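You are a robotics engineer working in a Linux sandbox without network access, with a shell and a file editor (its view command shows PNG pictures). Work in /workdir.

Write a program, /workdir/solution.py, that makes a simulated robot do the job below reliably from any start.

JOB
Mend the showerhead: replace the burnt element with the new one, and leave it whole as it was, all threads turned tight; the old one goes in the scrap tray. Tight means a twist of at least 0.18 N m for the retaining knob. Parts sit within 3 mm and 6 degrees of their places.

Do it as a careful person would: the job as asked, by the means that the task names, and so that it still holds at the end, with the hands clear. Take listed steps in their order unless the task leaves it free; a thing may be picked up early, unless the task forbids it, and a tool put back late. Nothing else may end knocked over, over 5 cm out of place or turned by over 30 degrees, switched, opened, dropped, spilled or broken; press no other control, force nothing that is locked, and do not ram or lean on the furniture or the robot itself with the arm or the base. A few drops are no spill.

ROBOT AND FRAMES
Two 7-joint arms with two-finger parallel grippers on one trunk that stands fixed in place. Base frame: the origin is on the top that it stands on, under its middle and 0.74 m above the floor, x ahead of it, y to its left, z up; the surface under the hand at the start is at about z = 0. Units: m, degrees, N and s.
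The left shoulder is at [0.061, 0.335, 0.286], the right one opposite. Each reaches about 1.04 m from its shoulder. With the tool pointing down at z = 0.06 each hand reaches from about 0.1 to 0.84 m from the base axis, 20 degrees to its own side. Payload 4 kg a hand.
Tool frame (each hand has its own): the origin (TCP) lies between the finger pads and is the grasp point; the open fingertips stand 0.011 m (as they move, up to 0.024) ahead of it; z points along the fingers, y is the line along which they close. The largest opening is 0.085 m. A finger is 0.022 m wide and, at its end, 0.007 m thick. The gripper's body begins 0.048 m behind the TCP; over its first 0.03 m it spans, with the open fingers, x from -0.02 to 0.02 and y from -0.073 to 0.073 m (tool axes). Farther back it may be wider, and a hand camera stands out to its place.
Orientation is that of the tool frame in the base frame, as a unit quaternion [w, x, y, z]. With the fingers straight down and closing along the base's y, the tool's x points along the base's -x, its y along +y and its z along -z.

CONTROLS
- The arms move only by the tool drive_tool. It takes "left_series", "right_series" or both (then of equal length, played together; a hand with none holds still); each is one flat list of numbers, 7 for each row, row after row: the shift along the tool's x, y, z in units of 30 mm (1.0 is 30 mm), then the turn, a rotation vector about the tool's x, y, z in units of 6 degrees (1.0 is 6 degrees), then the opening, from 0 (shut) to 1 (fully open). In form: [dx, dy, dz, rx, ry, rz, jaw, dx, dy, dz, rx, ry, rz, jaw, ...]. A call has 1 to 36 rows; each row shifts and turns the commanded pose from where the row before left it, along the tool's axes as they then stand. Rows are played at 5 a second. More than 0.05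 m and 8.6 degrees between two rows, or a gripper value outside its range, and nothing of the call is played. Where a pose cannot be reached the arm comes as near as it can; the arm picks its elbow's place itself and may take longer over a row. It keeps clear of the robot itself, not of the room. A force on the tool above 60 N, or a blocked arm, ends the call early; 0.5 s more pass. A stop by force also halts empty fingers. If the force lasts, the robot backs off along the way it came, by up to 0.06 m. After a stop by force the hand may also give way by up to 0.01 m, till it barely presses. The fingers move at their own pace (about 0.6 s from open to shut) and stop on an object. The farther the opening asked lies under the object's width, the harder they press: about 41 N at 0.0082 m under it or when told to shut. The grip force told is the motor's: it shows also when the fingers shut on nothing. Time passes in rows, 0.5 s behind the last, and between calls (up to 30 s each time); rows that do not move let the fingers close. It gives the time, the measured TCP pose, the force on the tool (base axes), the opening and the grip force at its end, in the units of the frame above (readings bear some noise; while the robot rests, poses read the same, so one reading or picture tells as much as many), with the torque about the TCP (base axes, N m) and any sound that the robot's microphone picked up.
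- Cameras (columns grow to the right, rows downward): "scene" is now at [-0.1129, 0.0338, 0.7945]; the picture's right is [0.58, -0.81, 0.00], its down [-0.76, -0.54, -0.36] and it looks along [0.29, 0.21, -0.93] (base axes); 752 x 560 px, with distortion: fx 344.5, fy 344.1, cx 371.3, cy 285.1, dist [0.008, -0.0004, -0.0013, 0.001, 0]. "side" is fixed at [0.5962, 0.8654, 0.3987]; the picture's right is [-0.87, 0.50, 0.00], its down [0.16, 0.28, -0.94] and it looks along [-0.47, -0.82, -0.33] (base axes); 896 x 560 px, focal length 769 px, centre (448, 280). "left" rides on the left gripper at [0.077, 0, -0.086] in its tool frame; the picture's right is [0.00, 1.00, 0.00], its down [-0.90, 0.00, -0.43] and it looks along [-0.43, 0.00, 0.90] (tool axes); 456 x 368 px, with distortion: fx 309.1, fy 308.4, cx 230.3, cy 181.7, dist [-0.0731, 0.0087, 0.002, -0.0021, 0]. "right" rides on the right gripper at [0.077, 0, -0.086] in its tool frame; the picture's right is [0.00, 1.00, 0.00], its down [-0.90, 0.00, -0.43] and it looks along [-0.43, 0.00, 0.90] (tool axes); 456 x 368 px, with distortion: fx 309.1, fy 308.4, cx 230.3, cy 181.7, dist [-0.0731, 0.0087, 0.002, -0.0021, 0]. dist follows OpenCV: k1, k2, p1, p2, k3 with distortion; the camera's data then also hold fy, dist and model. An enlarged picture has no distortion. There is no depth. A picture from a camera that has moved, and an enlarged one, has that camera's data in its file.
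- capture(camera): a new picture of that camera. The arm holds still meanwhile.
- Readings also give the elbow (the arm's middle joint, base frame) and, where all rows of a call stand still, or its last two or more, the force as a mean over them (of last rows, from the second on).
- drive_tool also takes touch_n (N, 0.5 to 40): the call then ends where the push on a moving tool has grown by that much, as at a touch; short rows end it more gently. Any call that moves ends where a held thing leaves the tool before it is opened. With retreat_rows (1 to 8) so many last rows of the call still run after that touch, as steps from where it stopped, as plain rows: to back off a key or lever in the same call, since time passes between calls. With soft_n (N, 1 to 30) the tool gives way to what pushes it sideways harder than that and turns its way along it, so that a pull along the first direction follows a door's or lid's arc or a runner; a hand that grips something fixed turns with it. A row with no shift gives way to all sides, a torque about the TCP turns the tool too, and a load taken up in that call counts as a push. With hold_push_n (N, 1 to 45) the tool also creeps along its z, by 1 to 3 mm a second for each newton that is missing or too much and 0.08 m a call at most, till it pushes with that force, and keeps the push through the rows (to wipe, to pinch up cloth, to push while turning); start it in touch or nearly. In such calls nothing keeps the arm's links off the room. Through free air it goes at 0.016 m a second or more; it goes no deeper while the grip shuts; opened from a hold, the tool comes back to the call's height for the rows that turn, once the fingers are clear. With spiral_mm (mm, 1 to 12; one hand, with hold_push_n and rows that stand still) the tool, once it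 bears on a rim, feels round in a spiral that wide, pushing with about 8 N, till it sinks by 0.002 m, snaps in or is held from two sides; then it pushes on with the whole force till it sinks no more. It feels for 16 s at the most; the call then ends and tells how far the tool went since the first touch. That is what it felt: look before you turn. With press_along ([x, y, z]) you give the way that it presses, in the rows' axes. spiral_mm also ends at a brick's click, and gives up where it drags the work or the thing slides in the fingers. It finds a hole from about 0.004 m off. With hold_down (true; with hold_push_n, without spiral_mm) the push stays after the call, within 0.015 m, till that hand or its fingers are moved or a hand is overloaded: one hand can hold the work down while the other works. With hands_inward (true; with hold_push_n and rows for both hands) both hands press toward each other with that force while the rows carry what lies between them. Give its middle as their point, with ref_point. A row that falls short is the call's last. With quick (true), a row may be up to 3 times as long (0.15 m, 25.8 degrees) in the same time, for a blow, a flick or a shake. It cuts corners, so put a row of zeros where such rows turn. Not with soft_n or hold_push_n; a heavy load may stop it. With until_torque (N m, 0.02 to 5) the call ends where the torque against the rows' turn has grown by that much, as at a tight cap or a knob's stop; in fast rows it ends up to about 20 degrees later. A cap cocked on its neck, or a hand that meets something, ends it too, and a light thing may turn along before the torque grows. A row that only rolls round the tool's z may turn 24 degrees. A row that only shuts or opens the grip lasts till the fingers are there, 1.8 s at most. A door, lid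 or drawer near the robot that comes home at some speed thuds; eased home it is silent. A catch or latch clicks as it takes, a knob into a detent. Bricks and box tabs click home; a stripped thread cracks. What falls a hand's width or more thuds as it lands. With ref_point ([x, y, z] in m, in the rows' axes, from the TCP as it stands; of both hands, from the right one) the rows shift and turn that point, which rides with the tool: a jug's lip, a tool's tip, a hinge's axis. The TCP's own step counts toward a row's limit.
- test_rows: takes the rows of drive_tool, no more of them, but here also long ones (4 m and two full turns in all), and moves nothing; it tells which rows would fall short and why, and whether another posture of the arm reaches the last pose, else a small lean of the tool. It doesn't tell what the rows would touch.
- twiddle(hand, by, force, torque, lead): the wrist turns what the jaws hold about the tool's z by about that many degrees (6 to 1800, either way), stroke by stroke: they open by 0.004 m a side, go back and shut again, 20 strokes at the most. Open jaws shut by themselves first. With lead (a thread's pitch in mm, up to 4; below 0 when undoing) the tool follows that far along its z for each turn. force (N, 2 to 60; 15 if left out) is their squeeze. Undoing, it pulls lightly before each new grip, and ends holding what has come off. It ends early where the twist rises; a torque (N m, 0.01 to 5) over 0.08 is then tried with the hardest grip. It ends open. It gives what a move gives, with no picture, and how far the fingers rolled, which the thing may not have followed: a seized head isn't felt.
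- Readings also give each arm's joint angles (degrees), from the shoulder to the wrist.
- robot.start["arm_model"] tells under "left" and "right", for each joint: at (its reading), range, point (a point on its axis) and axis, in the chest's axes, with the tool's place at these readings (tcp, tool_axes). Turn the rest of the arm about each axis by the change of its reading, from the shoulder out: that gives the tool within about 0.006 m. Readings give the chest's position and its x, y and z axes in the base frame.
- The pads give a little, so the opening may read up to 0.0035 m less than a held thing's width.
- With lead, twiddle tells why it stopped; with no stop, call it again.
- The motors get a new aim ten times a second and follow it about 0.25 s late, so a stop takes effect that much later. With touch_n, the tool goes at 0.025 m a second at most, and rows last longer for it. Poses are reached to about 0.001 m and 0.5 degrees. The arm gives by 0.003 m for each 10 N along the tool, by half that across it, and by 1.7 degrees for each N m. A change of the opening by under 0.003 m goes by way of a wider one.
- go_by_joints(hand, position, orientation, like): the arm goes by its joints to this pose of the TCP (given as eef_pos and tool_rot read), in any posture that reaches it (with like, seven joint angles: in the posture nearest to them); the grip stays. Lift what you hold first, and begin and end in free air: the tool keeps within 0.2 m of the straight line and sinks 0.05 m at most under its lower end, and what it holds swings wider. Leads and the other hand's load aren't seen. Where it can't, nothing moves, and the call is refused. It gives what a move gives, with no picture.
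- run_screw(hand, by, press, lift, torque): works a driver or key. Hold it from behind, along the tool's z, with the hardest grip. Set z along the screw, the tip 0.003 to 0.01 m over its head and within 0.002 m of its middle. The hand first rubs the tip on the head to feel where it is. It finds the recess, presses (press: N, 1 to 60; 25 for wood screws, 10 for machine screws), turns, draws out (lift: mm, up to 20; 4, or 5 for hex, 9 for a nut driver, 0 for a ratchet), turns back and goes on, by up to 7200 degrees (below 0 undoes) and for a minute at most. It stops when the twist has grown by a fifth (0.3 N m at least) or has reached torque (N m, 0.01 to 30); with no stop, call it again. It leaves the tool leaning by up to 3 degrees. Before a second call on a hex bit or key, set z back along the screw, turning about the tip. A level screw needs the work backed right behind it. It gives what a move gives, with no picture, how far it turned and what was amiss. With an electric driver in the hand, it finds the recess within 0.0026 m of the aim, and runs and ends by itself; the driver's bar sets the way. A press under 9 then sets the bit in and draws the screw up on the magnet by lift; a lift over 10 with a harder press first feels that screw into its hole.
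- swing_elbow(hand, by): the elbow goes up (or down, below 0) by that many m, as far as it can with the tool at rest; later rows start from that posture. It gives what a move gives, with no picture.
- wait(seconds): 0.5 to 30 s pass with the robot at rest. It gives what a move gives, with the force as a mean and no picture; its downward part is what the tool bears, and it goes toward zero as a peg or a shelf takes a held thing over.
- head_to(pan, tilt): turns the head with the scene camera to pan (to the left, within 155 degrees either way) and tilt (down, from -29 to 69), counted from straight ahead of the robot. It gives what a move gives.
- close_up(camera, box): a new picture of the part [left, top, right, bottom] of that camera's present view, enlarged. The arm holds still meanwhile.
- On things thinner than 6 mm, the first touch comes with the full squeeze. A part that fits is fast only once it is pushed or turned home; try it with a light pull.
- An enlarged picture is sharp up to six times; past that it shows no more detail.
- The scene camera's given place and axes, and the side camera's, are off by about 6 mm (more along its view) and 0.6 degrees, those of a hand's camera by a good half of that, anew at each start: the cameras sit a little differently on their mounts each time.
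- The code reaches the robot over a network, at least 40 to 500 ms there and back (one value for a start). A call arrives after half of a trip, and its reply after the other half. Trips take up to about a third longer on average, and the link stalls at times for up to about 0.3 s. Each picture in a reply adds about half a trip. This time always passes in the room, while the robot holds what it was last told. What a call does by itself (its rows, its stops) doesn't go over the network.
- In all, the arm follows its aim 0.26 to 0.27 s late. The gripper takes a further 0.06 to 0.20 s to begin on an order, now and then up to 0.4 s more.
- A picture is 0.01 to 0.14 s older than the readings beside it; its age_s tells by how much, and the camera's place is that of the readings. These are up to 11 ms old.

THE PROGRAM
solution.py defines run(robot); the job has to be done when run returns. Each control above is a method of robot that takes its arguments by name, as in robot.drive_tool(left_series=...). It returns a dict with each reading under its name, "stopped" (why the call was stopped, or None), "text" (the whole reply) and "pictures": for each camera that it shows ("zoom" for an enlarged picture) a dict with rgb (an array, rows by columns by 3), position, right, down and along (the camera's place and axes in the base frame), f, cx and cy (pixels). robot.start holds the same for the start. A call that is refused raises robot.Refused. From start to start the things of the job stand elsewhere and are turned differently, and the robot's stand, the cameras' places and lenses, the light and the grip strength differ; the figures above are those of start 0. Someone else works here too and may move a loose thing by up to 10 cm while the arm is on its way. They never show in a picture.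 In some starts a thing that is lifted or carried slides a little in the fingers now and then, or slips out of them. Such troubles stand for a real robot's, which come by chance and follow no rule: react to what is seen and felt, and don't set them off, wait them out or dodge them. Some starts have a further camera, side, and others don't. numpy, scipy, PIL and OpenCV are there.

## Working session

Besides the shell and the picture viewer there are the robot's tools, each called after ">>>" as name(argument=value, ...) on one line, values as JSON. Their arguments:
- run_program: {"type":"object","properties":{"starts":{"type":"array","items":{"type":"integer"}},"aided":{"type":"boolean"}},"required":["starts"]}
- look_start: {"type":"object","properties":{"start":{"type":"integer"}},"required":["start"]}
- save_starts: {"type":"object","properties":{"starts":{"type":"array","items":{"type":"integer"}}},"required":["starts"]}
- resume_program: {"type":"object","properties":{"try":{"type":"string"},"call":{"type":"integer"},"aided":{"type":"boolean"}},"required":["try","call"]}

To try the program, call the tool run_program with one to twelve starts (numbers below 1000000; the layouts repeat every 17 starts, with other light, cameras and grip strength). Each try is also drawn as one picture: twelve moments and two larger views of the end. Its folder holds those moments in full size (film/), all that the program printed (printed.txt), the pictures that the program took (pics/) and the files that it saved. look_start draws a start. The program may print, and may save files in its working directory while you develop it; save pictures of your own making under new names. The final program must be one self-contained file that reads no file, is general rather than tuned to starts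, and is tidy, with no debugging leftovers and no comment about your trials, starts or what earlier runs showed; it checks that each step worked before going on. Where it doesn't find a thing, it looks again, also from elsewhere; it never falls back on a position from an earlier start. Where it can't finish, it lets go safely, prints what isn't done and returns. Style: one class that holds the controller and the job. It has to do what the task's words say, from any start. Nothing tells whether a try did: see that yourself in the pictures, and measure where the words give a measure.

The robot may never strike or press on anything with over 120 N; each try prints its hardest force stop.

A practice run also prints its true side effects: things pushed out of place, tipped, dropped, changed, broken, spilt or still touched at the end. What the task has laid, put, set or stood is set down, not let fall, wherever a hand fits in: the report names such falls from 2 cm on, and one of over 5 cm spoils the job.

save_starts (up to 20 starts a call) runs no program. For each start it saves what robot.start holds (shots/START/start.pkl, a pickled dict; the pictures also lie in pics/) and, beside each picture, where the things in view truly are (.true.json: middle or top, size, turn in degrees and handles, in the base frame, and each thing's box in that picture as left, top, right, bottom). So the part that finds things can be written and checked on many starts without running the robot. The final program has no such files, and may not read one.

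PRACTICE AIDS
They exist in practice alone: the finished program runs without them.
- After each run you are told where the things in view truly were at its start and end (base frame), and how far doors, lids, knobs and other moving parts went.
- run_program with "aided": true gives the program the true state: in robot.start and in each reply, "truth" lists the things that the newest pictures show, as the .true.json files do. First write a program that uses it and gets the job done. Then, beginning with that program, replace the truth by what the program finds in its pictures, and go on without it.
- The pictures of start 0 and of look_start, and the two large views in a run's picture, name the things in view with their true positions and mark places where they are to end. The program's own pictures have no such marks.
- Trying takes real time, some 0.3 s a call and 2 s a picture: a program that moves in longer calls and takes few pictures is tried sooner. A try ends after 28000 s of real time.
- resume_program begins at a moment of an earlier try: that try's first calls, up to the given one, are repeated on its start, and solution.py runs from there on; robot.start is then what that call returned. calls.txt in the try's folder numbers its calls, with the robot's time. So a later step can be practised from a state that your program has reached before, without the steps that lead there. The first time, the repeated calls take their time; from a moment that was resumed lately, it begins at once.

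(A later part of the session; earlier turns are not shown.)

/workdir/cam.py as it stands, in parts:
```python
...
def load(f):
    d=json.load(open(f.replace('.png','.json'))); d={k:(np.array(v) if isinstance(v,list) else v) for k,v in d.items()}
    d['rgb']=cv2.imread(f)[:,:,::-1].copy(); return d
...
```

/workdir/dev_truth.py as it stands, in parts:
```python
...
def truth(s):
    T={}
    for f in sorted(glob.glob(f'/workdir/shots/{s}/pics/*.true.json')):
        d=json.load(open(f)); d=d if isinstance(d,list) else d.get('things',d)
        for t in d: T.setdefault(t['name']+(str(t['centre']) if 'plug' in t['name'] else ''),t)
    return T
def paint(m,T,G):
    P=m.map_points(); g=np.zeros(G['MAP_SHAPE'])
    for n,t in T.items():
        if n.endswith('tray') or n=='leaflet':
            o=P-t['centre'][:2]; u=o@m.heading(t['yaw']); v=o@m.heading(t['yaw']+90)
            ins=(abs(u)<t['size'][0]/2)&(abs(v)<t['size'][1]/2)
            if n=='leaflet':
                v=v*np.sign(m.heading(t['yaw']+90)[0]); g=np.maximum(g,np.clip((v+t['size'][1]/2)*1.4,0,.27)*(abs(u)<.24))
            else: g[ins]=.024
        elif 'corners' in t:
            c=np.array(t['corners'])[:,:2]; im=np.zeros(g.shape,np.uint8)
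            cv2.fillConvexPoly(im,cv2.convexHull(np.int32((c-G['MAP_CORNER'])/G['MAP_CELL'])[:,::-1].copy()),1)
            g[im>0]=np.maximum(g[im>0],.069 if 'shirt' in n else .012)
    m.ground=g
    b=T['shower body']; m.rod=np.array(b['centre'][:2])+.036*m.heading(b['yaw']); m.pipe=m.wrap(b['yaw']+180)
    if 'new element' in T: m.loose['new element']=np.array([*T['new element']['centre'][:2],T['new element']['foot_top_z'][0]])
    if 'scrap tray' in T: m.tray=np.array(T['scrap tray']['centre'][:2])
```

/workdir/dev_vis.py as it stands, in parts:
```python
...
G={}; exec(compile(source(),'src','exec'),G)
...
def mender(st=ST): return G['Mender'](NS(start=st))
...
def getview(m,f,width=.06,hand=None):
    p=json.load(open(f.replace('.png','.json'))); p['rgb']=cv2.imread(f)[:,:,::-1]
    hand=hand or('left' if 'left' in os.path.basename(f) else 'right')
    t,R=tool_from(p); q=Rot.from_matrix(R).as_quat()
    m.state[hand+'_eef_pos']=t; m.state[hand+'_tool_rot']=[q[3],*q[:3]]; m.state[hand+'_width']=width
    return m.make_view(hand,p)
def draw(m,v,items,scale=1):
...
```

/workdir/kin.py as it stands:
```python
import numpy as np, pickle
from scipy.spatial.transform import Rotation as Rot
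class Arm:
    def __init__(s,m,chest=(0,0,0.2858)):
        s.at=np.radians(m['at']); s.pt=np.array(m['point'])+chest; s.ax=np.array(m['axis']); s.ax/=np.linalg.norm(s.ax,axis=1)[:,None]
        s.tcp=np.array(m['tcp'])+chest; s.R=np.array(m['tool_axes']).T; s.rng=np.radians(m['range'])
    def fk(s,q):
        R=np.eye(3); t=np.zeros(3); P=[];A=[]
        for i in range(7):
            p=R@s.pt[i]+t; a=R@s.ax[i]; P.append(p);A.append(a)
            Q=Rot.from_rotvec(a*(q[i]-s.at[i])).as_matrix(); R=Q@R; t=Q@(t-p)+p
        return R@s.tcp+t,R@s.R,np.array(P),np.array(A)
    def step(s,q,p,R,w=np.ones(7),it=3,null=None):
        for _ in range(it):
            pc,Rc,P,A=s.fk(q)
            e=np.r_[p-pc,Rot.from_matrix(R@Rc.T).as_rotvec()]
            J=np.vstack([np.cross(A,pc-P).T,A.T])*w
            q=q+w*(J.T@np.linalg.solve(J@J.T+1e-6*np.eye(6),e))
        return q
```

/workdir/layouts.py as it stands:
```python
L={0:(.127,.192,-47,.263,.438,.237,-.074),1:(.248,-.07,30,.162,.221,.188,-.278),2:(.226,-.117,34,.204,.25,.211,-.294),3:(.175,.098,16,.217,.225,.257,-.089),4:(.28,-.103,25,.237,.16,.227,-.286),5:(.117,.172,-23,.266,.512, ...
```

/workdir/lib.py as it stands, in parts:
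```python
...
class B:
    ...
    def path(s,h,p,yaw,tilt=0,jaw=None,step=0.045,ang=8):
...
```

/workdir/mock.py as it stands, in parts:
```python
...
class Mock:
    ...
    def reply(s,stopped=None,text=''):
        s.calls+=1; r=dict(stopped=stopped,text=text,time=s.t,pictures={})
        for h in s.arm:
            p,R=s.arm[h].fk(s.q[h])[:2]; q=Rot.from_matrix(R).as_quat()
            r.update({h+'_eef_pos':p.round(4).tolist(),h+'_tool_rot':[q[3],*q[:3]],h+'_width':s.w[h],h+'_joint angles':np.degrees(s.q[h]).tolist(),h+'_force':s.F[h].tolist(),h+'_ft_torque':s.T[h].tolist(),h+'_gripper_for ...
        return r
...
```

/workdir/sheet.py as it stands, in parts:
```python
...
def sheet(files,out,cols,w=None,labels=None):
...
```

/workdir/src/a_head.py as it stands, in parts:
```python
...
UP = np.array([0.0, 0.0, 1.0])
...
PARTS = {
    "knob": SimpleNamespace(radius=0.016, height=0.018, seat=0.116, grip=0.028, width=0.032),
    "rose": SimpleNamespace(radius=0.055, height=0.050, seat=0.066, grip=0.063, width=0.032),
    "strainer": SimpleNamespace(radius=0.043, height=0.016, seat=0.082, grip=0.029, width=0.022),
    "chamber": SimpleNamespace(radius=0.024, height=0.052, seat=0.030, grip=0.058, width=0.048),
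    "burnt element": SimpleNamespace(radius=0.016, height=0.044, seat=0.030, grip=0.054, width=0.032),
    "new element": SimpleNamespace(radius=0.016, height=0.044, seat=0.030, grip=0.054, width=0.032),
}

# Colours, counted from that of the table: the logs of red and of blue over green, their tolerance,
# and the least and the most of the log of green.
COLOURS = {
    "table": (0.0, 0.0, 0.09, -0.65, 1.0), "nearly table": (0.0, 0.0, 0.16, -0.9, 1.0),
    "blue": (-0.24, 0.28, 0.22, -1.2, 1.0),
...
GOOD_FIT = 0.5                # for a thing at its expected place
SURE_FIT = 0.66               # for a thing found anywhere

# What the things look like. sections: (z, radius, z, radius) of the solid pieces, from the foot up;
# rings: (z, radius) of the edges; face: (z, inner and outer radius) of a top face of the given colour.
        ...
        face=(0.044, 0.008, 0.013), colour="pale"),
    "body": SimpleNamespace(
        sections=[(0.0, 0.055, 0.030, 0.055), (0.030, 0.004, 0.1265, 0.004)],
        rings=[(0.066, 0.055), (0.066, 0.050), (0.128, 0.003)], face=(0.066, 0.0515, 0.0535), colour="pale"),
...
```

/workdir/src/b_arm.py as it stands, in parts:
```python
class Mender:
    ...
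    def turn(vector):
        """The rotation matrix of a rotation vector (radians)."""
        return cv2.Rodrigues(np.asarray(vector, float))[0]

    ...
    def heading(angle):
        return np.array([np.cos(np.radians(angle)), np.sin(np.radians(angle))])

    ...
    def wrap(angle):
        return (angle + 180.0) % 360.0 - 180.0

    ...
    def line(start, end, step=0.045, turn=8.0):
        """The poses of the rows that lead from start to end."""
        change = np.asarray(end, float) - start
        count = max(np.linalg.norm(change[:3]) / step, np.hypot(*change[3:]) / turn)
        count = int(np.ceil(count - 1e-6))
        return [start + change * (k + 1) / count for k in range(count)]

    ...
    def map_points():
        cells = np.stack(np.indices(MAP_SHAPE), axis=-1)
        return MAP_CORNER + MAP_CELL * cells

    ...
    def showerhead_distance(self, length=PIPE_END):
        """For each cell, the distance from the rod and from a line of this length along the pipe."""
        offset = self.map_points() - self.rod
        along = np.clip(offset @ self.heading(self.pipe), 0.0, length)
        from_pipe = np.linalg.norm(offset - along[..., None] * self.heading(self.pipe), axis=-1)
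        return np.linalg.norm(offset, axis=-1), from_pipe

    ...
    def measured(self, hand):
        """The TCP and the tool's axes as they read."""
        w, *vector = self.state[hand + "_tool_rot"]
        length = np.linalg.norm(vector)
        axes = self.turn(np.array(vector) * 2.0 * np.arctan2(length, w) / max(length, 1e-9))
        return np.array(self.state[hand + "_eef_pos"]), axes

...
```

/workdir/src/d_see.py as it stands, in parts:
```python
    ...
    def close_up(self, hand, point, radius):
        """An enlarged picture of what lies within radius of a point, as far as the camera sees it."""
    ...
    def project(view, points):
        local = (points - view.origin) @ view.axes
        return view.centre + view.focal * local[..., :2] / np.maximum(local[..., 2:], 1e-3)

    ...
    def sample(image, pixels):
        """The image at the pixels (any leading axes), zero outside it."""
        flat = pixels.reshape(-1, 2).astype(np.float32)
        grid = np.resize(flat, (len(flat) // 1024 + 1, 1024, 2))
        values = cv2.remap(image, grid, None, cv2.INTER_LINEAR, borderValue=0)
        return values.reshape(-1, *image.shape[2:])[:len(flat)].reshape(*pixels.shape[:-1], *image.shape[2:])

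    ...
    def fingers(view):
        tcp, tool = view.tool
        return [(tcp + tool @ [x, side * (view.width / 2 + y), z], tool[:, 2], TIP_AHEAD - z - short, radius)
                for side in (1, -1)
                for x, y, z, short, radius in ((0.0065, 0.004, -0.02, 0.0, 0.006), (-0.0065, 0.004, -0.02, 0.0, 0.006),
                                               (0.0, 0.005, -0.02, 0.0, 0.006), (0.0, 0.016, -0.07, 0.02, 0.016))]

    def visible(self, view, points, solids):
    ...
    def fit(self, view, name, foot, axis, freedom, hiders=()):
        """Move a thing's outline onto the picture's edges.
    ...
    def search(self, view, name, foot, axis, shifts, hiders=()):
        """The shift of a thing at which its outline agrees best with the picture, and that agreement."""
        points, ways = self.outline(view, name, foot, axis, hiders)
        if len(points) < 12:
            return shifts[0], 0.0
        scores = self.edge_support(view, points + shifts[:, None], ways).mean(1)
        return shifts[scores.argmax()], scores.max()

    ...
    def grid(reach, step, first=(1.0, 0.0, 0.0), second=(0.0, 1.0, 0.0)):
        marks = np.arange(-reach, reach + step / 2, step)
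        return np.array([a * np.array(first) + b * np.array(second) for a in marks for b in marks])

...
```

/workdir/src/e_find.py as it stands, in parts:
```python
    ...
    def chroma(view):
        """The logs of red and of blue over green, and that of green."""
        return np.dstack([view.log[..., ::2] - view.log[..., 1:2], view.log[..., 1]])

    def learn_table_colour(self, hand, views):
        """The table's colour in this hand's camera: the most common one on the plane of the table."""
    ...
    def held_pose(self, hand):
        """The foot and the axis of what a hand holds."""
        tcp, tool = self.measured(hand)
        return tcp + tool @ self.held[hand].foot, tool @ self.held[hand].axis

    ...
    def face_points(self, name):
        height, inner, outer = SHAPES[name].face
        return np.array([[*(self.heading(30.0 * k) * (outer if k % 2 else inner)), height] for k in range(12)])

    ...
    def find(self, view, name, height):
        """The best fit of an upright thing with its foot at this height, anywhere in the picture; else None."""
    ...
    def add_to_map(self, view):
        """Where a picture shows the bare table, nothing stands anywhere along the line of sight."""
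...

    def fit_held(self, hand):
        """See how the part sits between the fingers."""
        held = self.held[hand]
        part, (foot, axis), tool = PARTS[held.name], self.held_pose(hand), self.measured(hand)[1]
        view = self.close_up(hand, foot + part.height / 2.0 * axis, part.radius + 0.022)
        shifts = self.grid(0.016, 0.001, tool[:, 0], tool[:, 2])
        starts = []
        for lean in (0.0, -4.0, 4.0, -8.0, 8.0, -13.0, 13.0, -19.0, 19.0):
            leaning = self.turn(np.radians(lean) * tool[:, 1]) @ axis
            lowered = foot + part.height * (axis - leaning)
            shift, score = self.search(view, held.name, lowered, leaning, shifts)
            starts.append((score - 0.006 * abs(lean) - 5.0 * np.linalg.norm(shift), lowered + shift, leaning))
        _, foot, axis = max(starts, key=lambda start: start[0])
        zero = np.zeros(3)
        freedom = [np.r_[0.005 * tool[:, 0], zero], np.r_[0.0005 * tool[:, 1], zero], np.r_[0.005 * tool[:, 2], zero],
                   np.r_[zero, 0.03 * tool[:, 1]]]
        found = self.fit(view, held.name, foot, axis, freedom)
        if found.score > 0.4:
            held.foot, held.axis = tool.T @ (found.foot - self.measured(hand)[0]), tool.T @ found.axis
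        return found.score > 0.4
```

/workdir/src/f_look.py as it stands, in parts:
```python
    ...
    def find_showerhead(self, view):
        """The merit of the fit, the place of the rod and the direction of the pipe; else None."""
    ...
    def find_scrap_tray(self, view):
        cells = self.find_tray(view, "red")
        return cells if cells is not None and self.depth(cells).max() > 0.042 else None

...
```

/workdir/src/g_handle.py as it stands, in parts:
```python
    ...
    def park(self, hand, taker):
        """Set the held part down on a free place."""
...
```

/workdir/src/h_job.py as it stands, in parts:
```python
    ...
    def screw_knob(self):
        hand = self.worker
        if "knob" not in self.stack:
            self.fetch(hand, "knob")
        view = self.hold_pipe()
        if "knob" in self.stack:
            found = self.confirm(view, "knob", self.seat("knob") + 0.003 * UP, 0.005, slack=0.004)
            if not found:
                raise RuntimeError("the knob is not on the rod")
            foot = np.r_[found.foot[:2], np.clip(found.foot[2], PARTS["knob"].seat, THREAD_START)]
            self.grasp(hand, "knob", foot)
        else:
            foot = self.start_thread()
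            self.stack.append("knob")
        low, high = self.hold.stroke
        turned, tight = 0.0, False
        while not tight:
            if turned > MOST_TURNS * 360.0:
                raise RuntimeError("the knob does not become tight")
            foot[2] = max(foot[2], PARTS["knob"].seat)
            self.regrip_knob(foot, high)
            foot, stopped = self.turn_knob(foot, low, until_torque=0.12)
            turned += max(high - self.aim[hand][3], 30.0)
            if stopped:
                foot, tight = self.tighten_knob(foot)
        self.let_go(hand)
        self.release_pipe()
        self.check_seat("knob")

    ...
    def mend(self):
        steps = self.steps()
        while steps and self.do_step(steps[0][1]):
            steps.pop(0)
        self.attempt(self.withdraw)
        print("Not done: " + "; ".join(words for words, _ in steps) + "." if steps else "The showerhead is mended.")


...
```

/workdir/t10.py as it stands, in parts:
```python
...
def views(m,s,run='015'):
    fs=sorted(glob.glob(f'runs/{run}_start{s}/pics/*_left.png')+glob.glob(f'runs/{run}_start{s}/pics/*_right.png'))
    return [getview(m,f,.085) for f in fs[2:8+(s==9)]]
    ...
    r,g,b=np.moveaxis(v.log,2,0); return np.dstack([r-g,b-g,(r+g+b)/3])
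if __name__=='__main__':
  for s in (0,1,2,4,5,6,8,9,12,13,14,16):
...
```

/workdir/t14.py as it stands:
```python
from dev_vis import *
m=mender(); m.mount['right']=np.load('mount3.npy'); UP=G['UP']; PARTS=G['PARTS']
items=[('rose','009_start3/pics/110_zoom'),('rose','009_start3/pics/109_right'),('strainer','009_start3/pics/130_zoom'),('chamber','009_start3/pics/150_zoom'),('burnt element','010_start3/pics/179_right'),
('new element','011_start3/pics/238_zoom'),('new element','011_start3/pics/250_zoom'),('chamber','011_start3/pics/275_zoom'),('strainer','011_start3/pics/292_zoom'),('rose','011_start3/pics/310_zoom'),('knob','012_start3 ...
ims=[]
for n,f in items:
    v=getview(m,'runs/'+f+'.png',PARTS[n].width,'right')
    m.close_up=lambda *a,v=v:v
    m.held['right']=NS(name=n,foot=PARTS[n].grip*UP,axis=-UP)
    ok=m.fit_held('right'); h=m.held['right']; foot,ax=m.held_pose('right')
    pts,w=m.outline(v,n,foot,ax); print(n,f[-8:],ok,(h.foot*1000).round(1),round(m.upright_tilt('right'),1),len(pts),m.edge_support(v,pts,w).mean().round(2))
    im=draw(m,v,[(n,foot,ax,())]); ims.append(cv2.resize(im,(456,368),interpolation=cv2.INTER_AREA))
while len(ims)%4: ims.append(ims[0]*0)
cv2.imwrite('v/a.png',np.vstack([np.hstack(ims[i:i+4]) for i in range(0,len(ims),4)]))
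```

View /workdir/v/a.png

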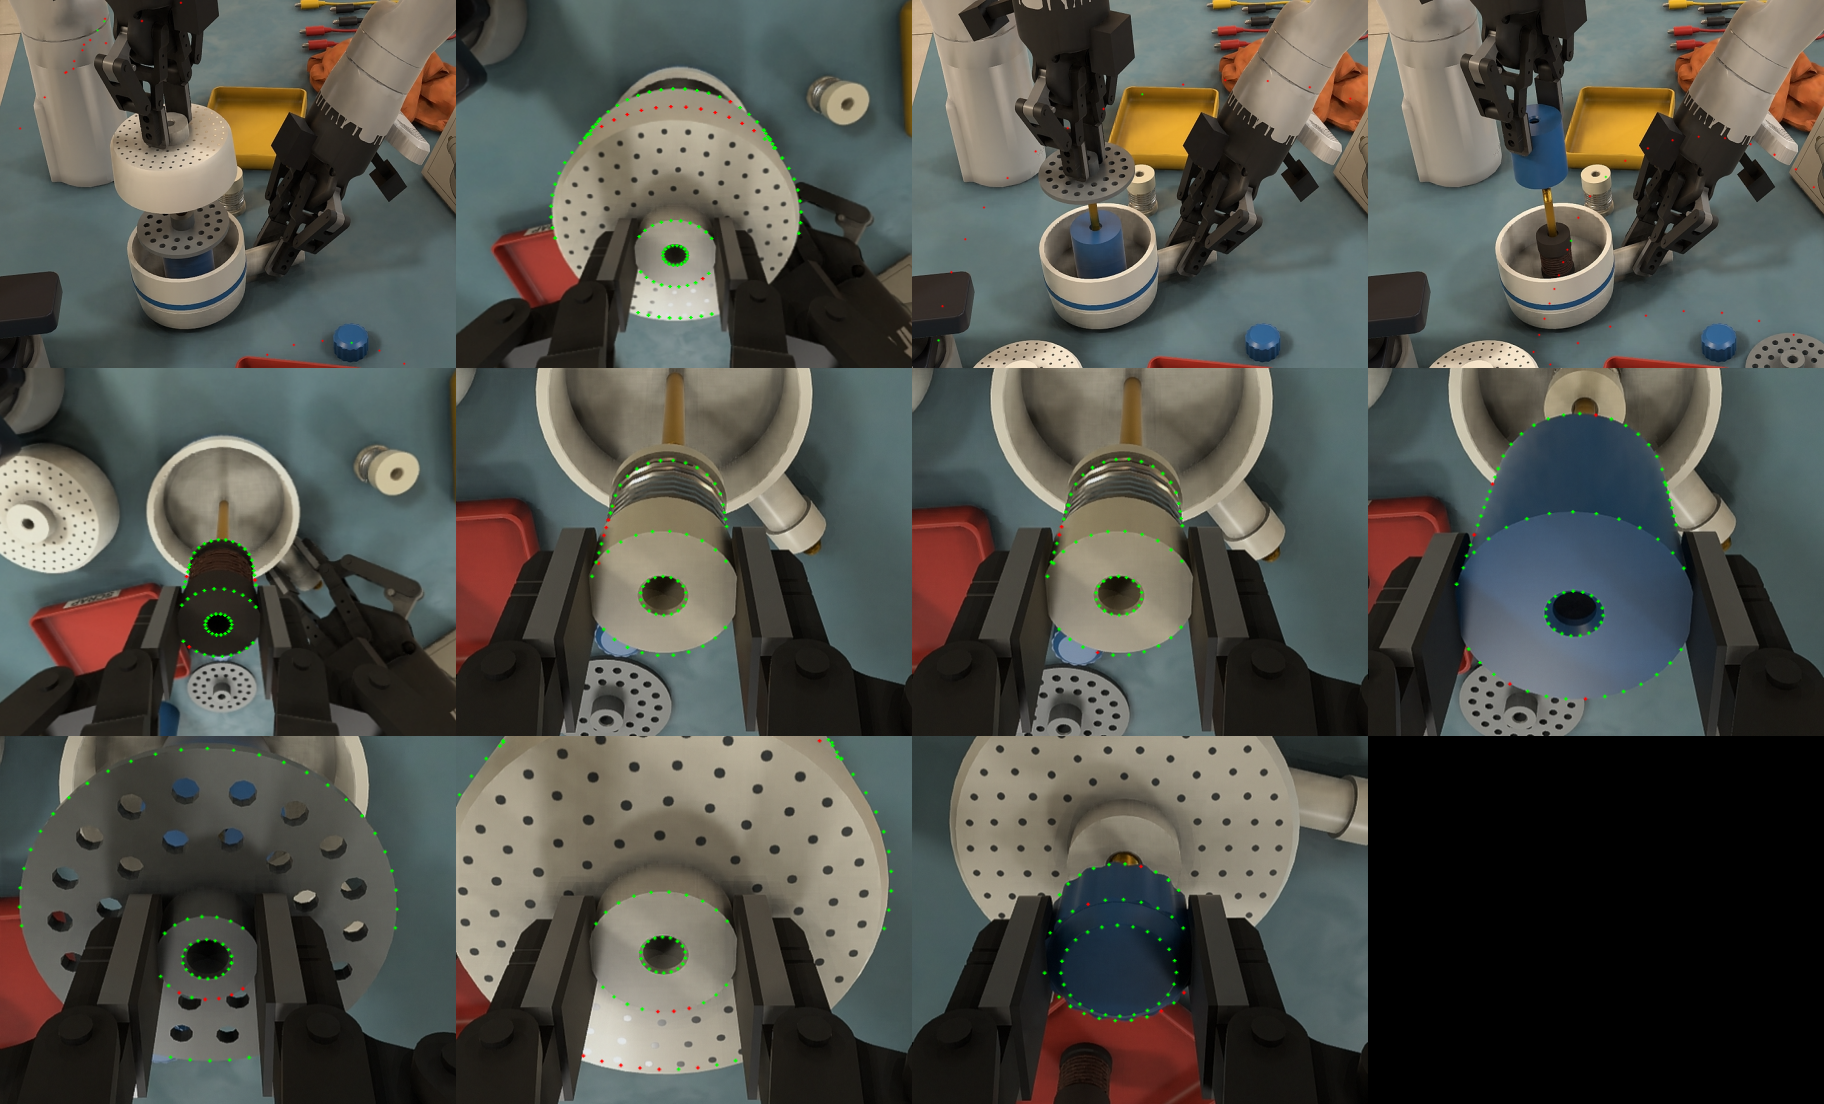

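```bash
cd /workdir && cat > t15.py <<'E'
from dev_vis import *
m=mender(); m.mount['right']=np.load('mount3.npy'); UP=G['UP']; PARTS=G['PARTS']
ims=[]
for f,n in (('011_start3/pics/238_zoom','new element'),('010_start3/pics/179_right','burnt element')):
    v=getview(m,'runs/'+f+'.png',.032,'right')
    tcp,tool=v.tool
    r=m.fit(v,n,tcp+tool@[0,0,.054],-tool[:,2],[np.r_[.005*tool[:,0],0,0,0],np.r_[.0005*tool[:,1],0,0,0],np.r_[.005*tool[:,2],0,0,0]])
    print(tool.T@(r.foot-tcp),r.score)
    # side profile: along the front generator and the silhouette
    zs=np.arange(-.004,.046,.0005); p=m.project(v,r.foot+zs[:,None]*r.axis+.016*tool[:,0]); c=m.sample(v.rgb,p).mean(1)
    print(' '.join(f'{z*1000:.1f}:{int(k)}' for z,k in zip(zs,c)))
    im=draw(m,v,[(n,r.foot,r.axis,())]); c=m.project(v,r.foot+.03*r.axis).astype(int); h=int(v.focal[0]*.028/np.linalg.norm(r.foot+.03*r.axis-v.origin)*1.1)
    ims.append(cv2.resize(im[max(c[1]-h,0):c[1]+h,c[0]-h:c[0]+h],(600,600),interpolation=cv2.INTER_CUBIC))
ims.append(cv2.resize(cv2.imread('runs/011_start3/pics/233_zoom.png'),(744,600)))
cv2.imwrite('v/a.png',np.hstack(ims))
E
python t15.py
```

```text
[0.0005 0.0003 0.0538] 0.775221868961675
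-4.0:79 -3.5:80 -3.0:79 -2.5:79 -2.0:79 -1.5:78 -1.0:76 -0.5:77 0.0:87 0.5:108 1.0:116 1.5:117 2.0:116 2.5:116 3.0:115 3.5:114 4.0:114 4.5:121 5.0:98 5.5:77 6.0:65 6.5:66 7.0:65 7.5:60 8.0:57 8.5:56 9.0:67 9.5:101 10.0:113 10.5:103 11.0:63 11.5:55 12.0:78 12.5:84 13.0:76 13.5:74 14.0:66 14.5:98 15.0:119 15.5:115 16.0:76 16.5:49 17.0:82 17.5:94 18.0:74 18.5:74 19.0:70 19.5:71 20.0:79 20.5:62 21.0:60 21.5:59 22.0:75 22.5:79 23.0:66 23.5:58 24.0:57 24.5:65 25.0:78 25.5:62 26.0:50 26.5:50 27.0:64 27.5:83 28.0:73 28.5:55 29.0:53 29.5:59 30.0:100 30.5:116 31.0:113 31.5:114 32.0:114 32.5:114 33.0:113 33.5:114 34.0:113 34.5:114 35.0:114 35.5:114 36.0:114 36.5:114 37.0:114 37.5:114 38.0:115 38.5:115 39.0:116 39.5:116 40.0:116 40.5:117 41.0:117 41.5:116 42.0:117 42.5:116 43.0:118 43.5:114 44.0:133 44.5:142 45.0:141 45.5:142
[0.0006 0.0001 0.0535] 0.8688713981325388
-4.0:85 -3.5:86 -3.0:86 -2.5:87 -2.0:87 -1.5:88 -1.0:77 -0.5:62 0.0:47 0.5:38 1.0:28 1.5:27 2.0:28 2.5:29 3.0:29 3.5:30 4.0:29 4.5:28 5.0:27 5.5:26 6.0:25 6.5:24 7.0:24 7.5:25 8.0:25 8.5:26 9.0:27 9.5:27 10.0:26 10.5:29 11.0:33 11.5:35 12.0:36 12.5:37 13.0:39 13.5:41 14.0:41 14.5:38 15.0:29 15.5:25 16.0:31 16.5:34 17.0:31 17.5:30 18.0:32 18.5:33 19.0:35 19.5:35 20.0:33 20.5:34 21.0:36 21.5:36 22.0:35 22.5:32 23.0:31 23.5:34 24.0:36 24.5:37 25.0:36 25.5:35 26.0:37 26.5:39 27.0:38 27.5:37 28.0:36 28.5:38 29.0:40 29.5:39 30.0:38 30.5:34 31.0:33 31.5:33 32.0:32 32.5:32 33.0:33 33.5:32 34.0:32 34.5:32 35.0:32 35.5:32 36.0:32 36.5:32 37.0:32 37.5:33 38.0:32 38.5:32 39.0:33 39.5:32 40.0:33 40.5:33 41.0:32 41.5:32 42.0:32 42.5:32 43.0:32 43.5:33 44.0:36 44.5:39 45.0:38 45.5:38
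```

View /workdir/v/a.png

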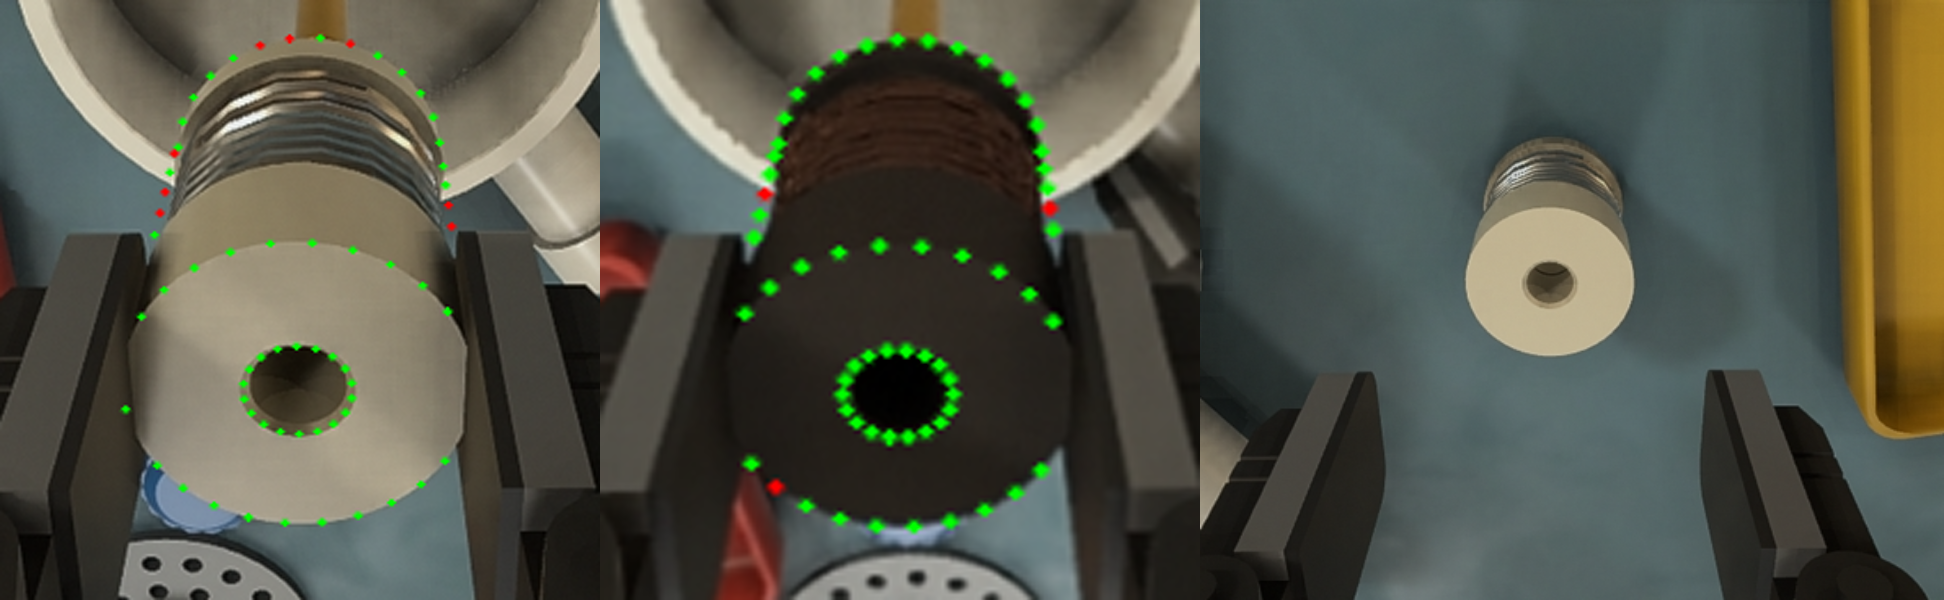

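```bash
cd /workdir && python - <<'E'
p='src/a_head.py'; s=open(p).read()
a=s.index('    "burnt element": SimpleNamespace(\n        sections'); b=s.index('    "body": SimpleNamespace(\n        sections')
s=s[:a]+'''    "burnt element": SimpleNamespace(
        sections=[(0.0, 0.016, 0.044, 0.016)], rings=[(0.0, 0.016), (0.044, 0.016), (0.044, 0.005)],
        face=(0.044, 0.008, 0.013), colour="dark"),
    "new element": SimpleNamespace(
        sections=[(0.0, 0.016, 0.005, 0.016), (0.005, 0.015, 0.030, 0.015), (0.030, 0.016, 0.044, 0.016)],
        rings=[(0.0, 0.016), (0.030, 0.016), (0.044, 0.016), (0.044, 0.005)],
        face=(0.044, 0.008, 0.013), colour="pale"),
'''+s[b:]
open(p,'w').write(s)
p='src/e_find.py'; s=open(p).read()
a=s.index('    def fit_held(')
s=s[:a]+'''    def fit_held(self, hand):
        """See how the part sits between the fingers. Tell whether it was seen."""
        held = self.held[hand]
        part, (foot, axis), (tcp, tool) = PARTS[held.name], self.held_pose(hand), self.measured(hand)
        view = self.close_up(hand, foot + part.height / 2.0 * axis, part.radius + 0.022)
        shifts = self.grid(0.016, 0.001, tool[:, 0], tool[:, 2])
        sliding = np.c_[(tool * [0.005, 0.0005, 0.005]).T, np.zeros((3, 3))]
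        tipping = np.vstack([sliding, np.r_[np.zeros(3), 0.03 * tool[:, 1]]])
        fits = []
        for lean in (0.0, -3.0, 3.0, -7.0, 7.0, -12.0, 12.0, -18.0, 18.0):
            leaning = self.turn(np.radians(lean) * tool[:, 1]) @ axis
            lowered = foot + part.height * (axis - leaning)
            shift, _ = self.search(view, held.name, lowered, leaning, shifts)
            found = self.fit(view, held.name, lowered + shift, leaning, tipping if lean else sliding)
            fits.append((found.score - (TILT_DOUBT + 0.003 * abs(lean) if lean else 0.0), found))
        found = max(fits, key=lambda fit: fit[0])[1]
        if found.score > GOOD_FIT:
            held.foot, held.axis = tool.T @ (found.foot - tcp), tool.T @ found.axis
        return found.score > GOOD_FIT
'''
open(p,'w').write(s)
p='src/a_head.py'; s=open(p).read()
s=s.replace('SURE_FIT = 0.66               # for a thing found anywhere\n','SURE_FIT = 0.66               # for a thing found anywhere\nTILT_DOUBT = 0.05             # a held part counts as tipped only if that fits this much better\n')
open(p,'w').write(s)
E
sed -i "s/('rose','009_start3\/pics\/110_zoom'),//; s/('strainer','009_start3\/pics\/130_zoom'),('chamber','009_start3\/pics\/150_zoom')/('strainer','009_start3\/pics\/129_right'),('chamber','009_start3\/pics\/149_right')/" t14.py
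time python t14.py; cat t11.py
```

```text
rose 09_right True [-0.7  0.2 61.8] 0.0 112 0.82
strainer 29_right True [ 0.   0.2 27.7] -0.0 66 0.82
chamber 49_right True [ 1.4  0.2 58.1] 0.0 80 0.75
burnt element 79_right True [ 0.5  0.1 53.6] -0.0 61 0.87
new element 238_zoom True [ 0.6  0.3 53.7] 0.0 69 0.84
new element 250_zoom True [ 0.6  0.3 53.7] 0.0 69 0.85
chamber 275_zoom True [ 0.2  0.4 56.3] 0.0 79 0.84
strainer 292_zoom True [ 0.7  0.3 26.9] 0.0 65 0.83
rose 310_zoom True [ 0.7  0.3 62.3] 0.0 70 0.71
knob 328_zoom True [-0.6  0.3 26. ] -0.0 55 0.72
from dev_vis import *
from layouts import L
from t10 import views
from sheet import sheet
import time,sys
ims=[]
for s in (0,1,2,4,5,6,8,9,12,13,14,16):
    m=mender(); V=views(m,s); l=L[s]; t0=time.time()
    for h in('left','right'): m.learn_table_colour(h,[v for v in V if v.hand==h])
    K=[m.find(v,'knob',.116) for v in V]; R=[k and m.confirm(v,'rose',m.seat('rose',k.foot),.004,.003) for v,k in zip(V,K)]
    f=lambda r,xy: '-' if r is None else f"{np.linalg.norm(r.foot[:2]-xy)*1000:.0f}/{r.score:.2f}/{r.points}"
    P=[m.fit_pipe(v,r.foot) for v,r in zip(V,R) if r]
    print(s,'knob',*[f(r,l[:2]) for r in K],'rose',*[f(r,l[:2]) for r in R],'pipe',*[f"{m.wrap(a-l[2]):.1f}/{b:.2f}" for a,b in P])
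    m.rod=max(filter(None,R),key=m.merit).foot[:2]; m.pipe=max(P,key=lambda p:p[1])[0]
    E=[m.find(v,'new element',.002) for v in V]; Tr=[m.find_tray(v,'red') for v in V]
    print('   el',*[f(r,l[3:5]) for r in E],'tray',*['-' if c is None else f"{np.linalg.norm(m.deepest(c)[0]-l[5:])*1000:.0f}/{m.deepest(c)[1]*1000:.0f}" for c in Tr],round(time.time()-t0,1))
    e=max(filter(None,E),key=m.merit,default=None)
    if e: m.loose['new element']=e.foot
    for v in V: m.add_to_map(v)
    H=m.heights(); im=cv2.applyColorMap(np.uint8(np.sqrt(H/.27)*255),cv2.COLORMAP_TURBO); im[m.open_at[0]&(H==0)]=(255,255,255); ims.append(np.ascontiguousarray(im[::-1,::-1]))
sheet(ims,'v/a.png',3,520)
real	0m10.019s
user	0m9.755s
sys	0m0.280s
```

```bash
cd /workdir && cat > t11.py <<'E'
from dev_vis import *
from layouts import L
from t10 import views
import time,sys
for s in (0,1,2,4,5,6,8,9,12,13,14,16):
    m=mender(); V=views(m,s); l=L[s]; t0=time.time()
    for h in('left','right'): m.learn_table_colour(h,[v for v in V if v.hand==h])
    H=[m.find_showerhead(v) for v in V]
    f=lambda r,xy: '-' if r is None else f"{np.linalg.norm(r.foot[:2]-xy)*1000:.0f}/{r.score:.2f}/{r.points}"
    _,m.rod,m.pipe=max(filter(None,H),key=lambda h:h[0])
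    E=[m.find(v,'new element',.002) for v in V]; Tr=[m.find_scrap_tray(v) for v in V]
    print(s,'head',*['-' if h is None else f"{np.linalg.norm(h[1]-l[:2])*1000:.0f}/{m.wrap(h[2]-l[2]):.0f}/{h[0]:.2f}" for h in H],'el',*[f(r,l[3:5]) for r in E],'tray',sum(c is not None for c in Tr),round(time.time()-t0,1))
    e=max(filter(None,E),key=m.merit,default=None)
    if e: m.loose['new element']=e.foot
    m.tray=max([c for c in Tr if c is not None],key=np.sum)
    for v in V: m.add_to_map(v)
    pickle.dump({k:getattr(m,k) for k in('rod','pipe','loose','tray','ground','open_at','covered','in_tray','table_colour')},open(f'v/map{s}.pkl','wb'))
E
python t11.py
cat > t16.py <<'E'
from dev_vis import *
m=mender(); m.mount['right']=np.load('mount3.npy'); UP=G['UP']
fs=sorted(glob.glob('runs/009_start3/pics/*_right.png')+glob.glob('runs/01[012]_start3/pics/*_right.png'),key=os.path.basename)
V=[getview(m,f,.05) for f in fs]; m.learn_table_colour('right',V); print(m.table_colour)
m.stack=[]
for f,v in zip(fs,V):
    out=''
    for n in('knob','rose','strainer','chamber','burnt element','new element'):
        sh=G['SHAPES'][n]; c=sh.colour
        r=m.find(v,n,.002)
        if r and r.score>.6:
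            p=r.foot+m.face_points(n); p=p[m.visible(v,p,m.fingers(v))]
            out+=f"{n[:4]} {(r.foot*1000).round().astype(int).tolist()} {r.score:.2f} {np.median(m.sample(m.chroma(v),m.project(v,p))-m.table_colour['right'],0).round(2).astype(float).round(2).tolist()}; "
    print(os.path.basename(f)[:3],out.replace(', ',','))
E
python t16.py
```

```text
0 head - - 5/1/1.01 - - - el 6/0.84/82 4/0.85/84 5/0.84/74 - - - tray 3 4.6
1 head - - - - - 1/-0/1.04 el 11/0.66/86 9/0.76/82 7/0.82/82 - 532/0.56/84 - tray 3 4.0
2 head - - - - - 8/0/1.17 el 4/0.70/86 4/0.76/82 5/0.81/54 - - 653/0.58/82 tray 3 4.3
4 head - - 6/1/1.01 - - 3/0/1.16 el - - 4/0.83/82 - 537/0.52/74 6/0.81/72 tray 3 4.8
5 head - - 2/1/0.96 - - - el 2/0.83/82 2/0.82/45 - - - - tray 3 3.6
6 head - - - - - 3/-3/0.93 el 7/0.56/51 6/0.68/83 4/0.75/84 - 612/0.61/81 613/0.52/79 tray 4 4.2
8 head - - 4/2/1.04 - - - el 9/0.72/86 - 6/0.81/82 - - - tray 3 3.3
9 head - - - - - - 2/1/1.19 el - - 4/0.81/81 - 329/0.56/83 4/0.80/82 2/0.83/82 tray 4 4.2
12 head - - - - - 6/-1/1.08 el - - 11/0.78/81 - - - tray 3 3.0
13 head - - 4/-0/1.07 - - - el 3/0.76/86 3/0.81/82 - - 558/0.55/84 - tray 2 4.0
14 head - - 6/-0/1.08 - - - el - - 7/0.78/82 - 576/0.54/82 - tray 4 3.7
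16 head - - 2/-1/1.08 - - - el 3/0.66/43 1/0.76/81 1/0.78/83 - - - tray 3 4.1
{'right': array([-0.1786,  0.0043,  4.7561], dtype=float32)}
097 knob [321,7,1] 0.77 [-0.26,0.29,0.0]; 
101 new  [217,224,0] 0.90 [0.25,-0.2,0.5]; 
105 new  [217,224,1] 0.89 [0.24,-0.2,0.53]; 
109 new  [217,223,0] 0.89 [0.25,-0.2,0.45]; 
117 rose [109,-40,0] 0.93 [0.21,-0.11,0.58]; new  [108,-39,4] 0.71 [0.21,-0.11,0.61]; 
121 rose [108,-40,1] 0.78 [0.21,-0.11,0.61]; new  [217,224,0] 0.89 [0.25,-0.2,0.5]; 
125 
129 rose [108,-40,1] 0.80 [0.21,-0.11,0.66]; new  [217,224,0] 0.90 [0.25,-0.2,0.53]; 
137 knob [322,7,2] 0.76 [-0.41,0.33,-0.19]; stra [385,-30,0] 0.93 [0.17,-0.05,-0.0]; 
140 rose [108,-40,1] 0.79 [0.21,-0.12,0.57]; stra [384,-31,0] 0.76 [0.18,-0.04,0.28]; new  [217,224,0] 0.88 [0.25,-0.2,0.46]; 
144 
149 rose [107,-39,1] 0.80 [0.21,-0.11,0.61]; stra [384,-31,0] 0.60 [0.18,-0.04,0.3]; new  [216,224,1] 0.89 [0.25,-0.2,0.49]; 
156 stra [385,-30,-1] 0.93 [0.17,-0.06,0.06]; cham [389,-125,0] 0.86 [-0.27,0.29,0.07]; 
160 rose [107,-40,1] 0.78 [0.21,-0.12,0.57]; stra [384,-31,1] 0.76 [0.17,-0.04,0.28]; new  [217,224,1] 0.90 [0.25,-0.2,0.46]; 
170 
179 rose [106,-40,1] 0.78 [0.2,-0.1,0.67]; stra [385,-31,0] 0.76 [0.17,-0.04,0.37]; new  [217,224,1] 0.90 [0.23,-0.19,0.56]; 
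186 knob [321,6,1] 0.77 [-0.37,0.31,-0.02]; stra [386,-31,-1] 0.83 [0.16,-0.06,0.13]; burn [249,-90,3] 0.91 [0.29,-0.14,-0.46]; 
190 new  [217,225,0] 0.90 [0.23,-0.19,0.58]; 
196 rose [107,-40,1] 0.71 [0.2,-0.09,0.62]; new  [107,-41,3] 0.64 [0.19,-0.09,0.66]; 
219 rose [107,-39,1] 0.65 [0.2,-0.1,0.65]; 
221 rose [107,-39,1] 0.66 [0.21,-0.11,0.59]; 
228 rose [106,-40,0] 0.77 [0.21,-0.12,0.52]; stra [385,-31,1] 0.77 [0.18,-0.04,0.2]; new  [217,224,1] 0.89 [0.23,-0.19,0.48]; 
232 new  [217,224,0] 0.91 [0.23,-0.19,0.6]; 
239 rose [106,-39,1] 0.78 [0.21,-0.12,0.59]; stra [384,-31,1] 0.62 [0.18,-0.04,0.27]; 
262 knob [295,19,2] 0.64 [-0.42,0.32,-0.66]; 
265 rose [106,-40,1] 0.77 [0.21,-0.12,0.63]; stra [385,-32,1] 0.78 [0.18,-0.04,0.31]; 
269 stra [386,-30,0] 0.94 [0.17,-0.06,-0.02]; cham [389,-125,1] 0.87 [-0.24,0.29,-0.02]; 
276 rose [106,-40,1] 0.77 [0.21,-0.11,0.61]; stra [385,-31,1] 0.61 [0.18,-0.04,0.27]; 
282 rose [106,-40,1] 0.78 [0.22,-0.12,0.63]; stra [384,-32,1] 0.76 [0.18,-0.04,0.33]; 
286 knob [322,7,2] 0.76 [-0.4,0.33,-0.1]; stra [385,-30,0] 0.92 [0.17,-0.06,0.08]; 
293 rose [107,-40,1] 0.82 [0.21,-0.11,0.6]; 
299 rose [106,-40,1] 0.74 [0.21,-0.12,0.56]; 
303 rose [109,-40,1] 0.92 [0.21,-0.12,0.64]; new  [108,-39,5] 0.67 [0.21,-0.12,0.67]; 
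311 
316 
322 knob [322,8,1] 0.76 [-0.31,0.31,-0.08]; burn [249,-90,4] 0.78 [0.27,-0.14,-0.55]; 
```

```bash
cd /workdir && cat > sim.py <<'E'
# dev: whole flow on a kinematic world with stubbed vision
from dev_vis import *
from dev_truth import truth,paint
from mock import Mock
import sys,time
PARTS=G['PARTS']; UP=G['UP']
class World(Mock):
    def setup(s,rod,pipe,el):
        s.rod=rod; s.pipe=pipe; s.part={n:np.r_[rod,p.seat] for n,p in PARTS.items()}; s.part['new element']=np.array(el); s.hold={'left':None,'right':None}; s.turns=0; s.on=True; s.yaw={}
    def row(s,h,row,kw):
        p,R=s.cmd[h]; yaw=np.degrees(np.arctan2(R[1,1],R[0,1])); d=(yaw-s.yaw.get(h,yaw)+180)%360-180; s.yaw[h]=yaw; s.F[h]=np.zeros(3); s.T[h]=np.zeros(3)
        H=s.hold[h]
        if row[6]>0: s.w[h]=row[6]*.085; s.hold[h]=None; return
        if H is None:
            s.w[h]=0
            for n,f in s.part.items():
                if np.linalg.norm(p-f-PARTS[n].grip*UP)<.011: s.hold[h]=(n,R.T@(f-p)); s.w[h]=PARTS[n].width
            if abs(np.linalg.norm(p[:2]-s.rod)-.085)<.005 and p[2]<.035: s.w[h]=.0246
            return
        n,o=H; f=p+R@o; over=np.linalg.norm(f[:2]-s.rod)<.003; stop=None
        if n=='knob' and over and (s.on or f[2]<.1261):
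            if s.on or d<0:
                s.turns+=d/360; s.on=s.turns<6.5
            else: s.turns=6.6
            z=.116+.00125*max(s.turns,0) if s.on else .126
            if s.on and f[2]>z+.001: s.F[h][2]=-7
            if s.turns<0:
                s.T[h][2]=-s.turns*360*.02
                if 'until_torque' in kw: stop='torque, as asked'
            if 'touch_n' in kw and (not s.on or f[2]>z+.002): stop='touch, as asked'; s.cmd[h]=(p+(z-f[2])*UP,R)
            f[2]=z
        else:
            z=PARTS[n].seat if over and n!='knob' else .004 if n=='burnt element' else 0
            if f[2]<z-.0005 and 'touch_n' in kw: stop='touch, as asked'; s.cmd[h]=(p+(z-f[2])*UP,R); f[2]=z
        s.part[n]=f; return stop
    def wait(s,seconds): s.t+=seconds+.3; return s.reply()
class Stub(G['Mender']):
    def make_view(s,hand,picture): return NS(hand=hand)
    def learn_table_colour(s,*a): pass
    def add_to_map(s,v): pass
    def find_showerhead(s,v): return (1,s.robot.rod,s.robot.pipe)
    def find_loose(s,v,n): return NS(foot=s.robot.part[n].copy(),score=1,points=50)
    def find_scrap_tray(s,v): return s.TR
    def survey(s):
        super().survey(); s.__dict__.update(s.MAP)
    def confirm(s,v,n,foot,reach,slack=0):
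        f=np.r_[s.robot.rod,0] if n=='body' else s.robot.part[n]
        return NS(foot=f.copy(),score=.9,points=80) if np.linalg.norm((f-foot)[:2])<reach else None
    def fit_pipe(s,v,rod): return s.robot.pipe,.5
    def fit_held(s,h): return True
    def is_bare(s,*a): return True
    def fit_mount(s,h,views,n,foot): s.mount[h]=np.zeros(6); s.log.append(f'cal{h[0]}{len(views)}'); return foot
    def go_by_joints(s,*a): s.J+=1; return super().go_by_joints(*a)
    def do_step(s,a):
        t=s.robot.t; s.J=0; r=super().do_step(a); s.log.append(f'{s.robot.t-t:.0f}'+'j'*s.J); return r
def one(n,show=False):
    w=World(n); m=Stub(w); m.log=[]
    if os.path.exists(f'v/map{n}.pkl'): M=pickle.load(open(f'v/map{n}.pkl','rb'))
    else:
        T=truth(n); k=mender(); paint(k,T,G); P=k.map_points(); t=T['scrap tray']; o=P-t['centre'][:2]
        tr=(abs(o@k.heading(t['yaw']))<t['size'][0]/2)&(abs(o@k.heading(t['yaw']+90))<t['size'][1]/2)
        op=np.zeros_like(k.open_at); op[:]=(k.ground==0)&(P[...,0]>0)&(abs(P[...,1])<.45)&(k.showerhead_distance()[0]>.08)
        for a in k.arms.values(): op&=np.linalg.norm(P-a.base,axis=-1)>.07
        M=dict(rod=k.rod,pipe=k.pipe,loose=k.loose,tray=tr,ground=k.ground,open_at=op)
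    m.MAP=M; m.TR=M['tray']; w.setup(M['rod'].copy(),M['pipe'],M['loose']['new element'].copy())
    places={}; park=m.park
    def p(h,taker):
        nm=m.held[h].name; park(h,taker); places[nm+str(len(places))]=(m.loose[nm].copy(),nm)
    m.park=p
    t0=time.time(); print(n,end=' '); m.mend(); print('   ',m.worker,round(w.t),'s',w.calls,'calls',round(time.time()-t0),'cpu',*m.log)
    H=m.ground; im=cv2.applyColorMap(np.uint8(np.sqrt(H/.27)*255),cv2.COLORMAP_TURBO); im[m.open_at[0]&(H==0)]=(255,255,255); im=cv2.resize(im,None,fx=2,fy=2)
    px=lambda q:tuple(int(x) for x in ((q[:2]-G['MAP_CORNER'])/.0025)[::-1])
    cv2.circle(im,px(m.rod),22,(0,0,255),2); cv2.line(im,px(m.rod),px(m.rod+.28*m.heading(m.pipe)),(0,0,255),2)
    for f,nm in places.values(): cv2.circle(im,px(f),int(PARTS[nm].radius/.0025),(255,0,0),-1)
    return np.ascontiguousarray(im[::-1,::-1])
if __name__=='__main__':
    from sheet import sheet
    ns=[int(a) for a in sys.argv[1:]] or list(range(17))
    sheet([one(n) for n in ns],'v/a.png',4,480,labels=ns)
E
time python sim.py 3 0
```

```text
3 Trouble: the fingers missed the chamber.
Trouble: the fingers missed the chamber.
Trouble: the fingers missed the chamber.
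Trouble: the fingers missed the chamber.
Not done: take off the chamber; pull out the burnt element; put the burnt element in the scrap tray; put on the new element; put on the chamber; put on the strainer; put on the rose; screw the knob tight.
    right 280 s 139 calls 11 cpu 34jjj calr4 calr4 169jjj 16 16 36
0 Trouble: the fingers missed the chamber.
Trouble: the fingers missed the chamber.
Trouble: the fingers missed the chamber.
Trouble: the fingers missed the chamber.
Not done: take off the chamber; pull out the burnt element; put the burnt element in the scrap tray; put on the new element; put on the chamber; put on the strainer; put on the rose; screw the knob tight.
    right 311 s 168 calls 7 cpu 34jjj calr4 calr4 199jjj 16 16 37
real	0m20.104s
user	0m19.041s
sys	0m0.658s
```

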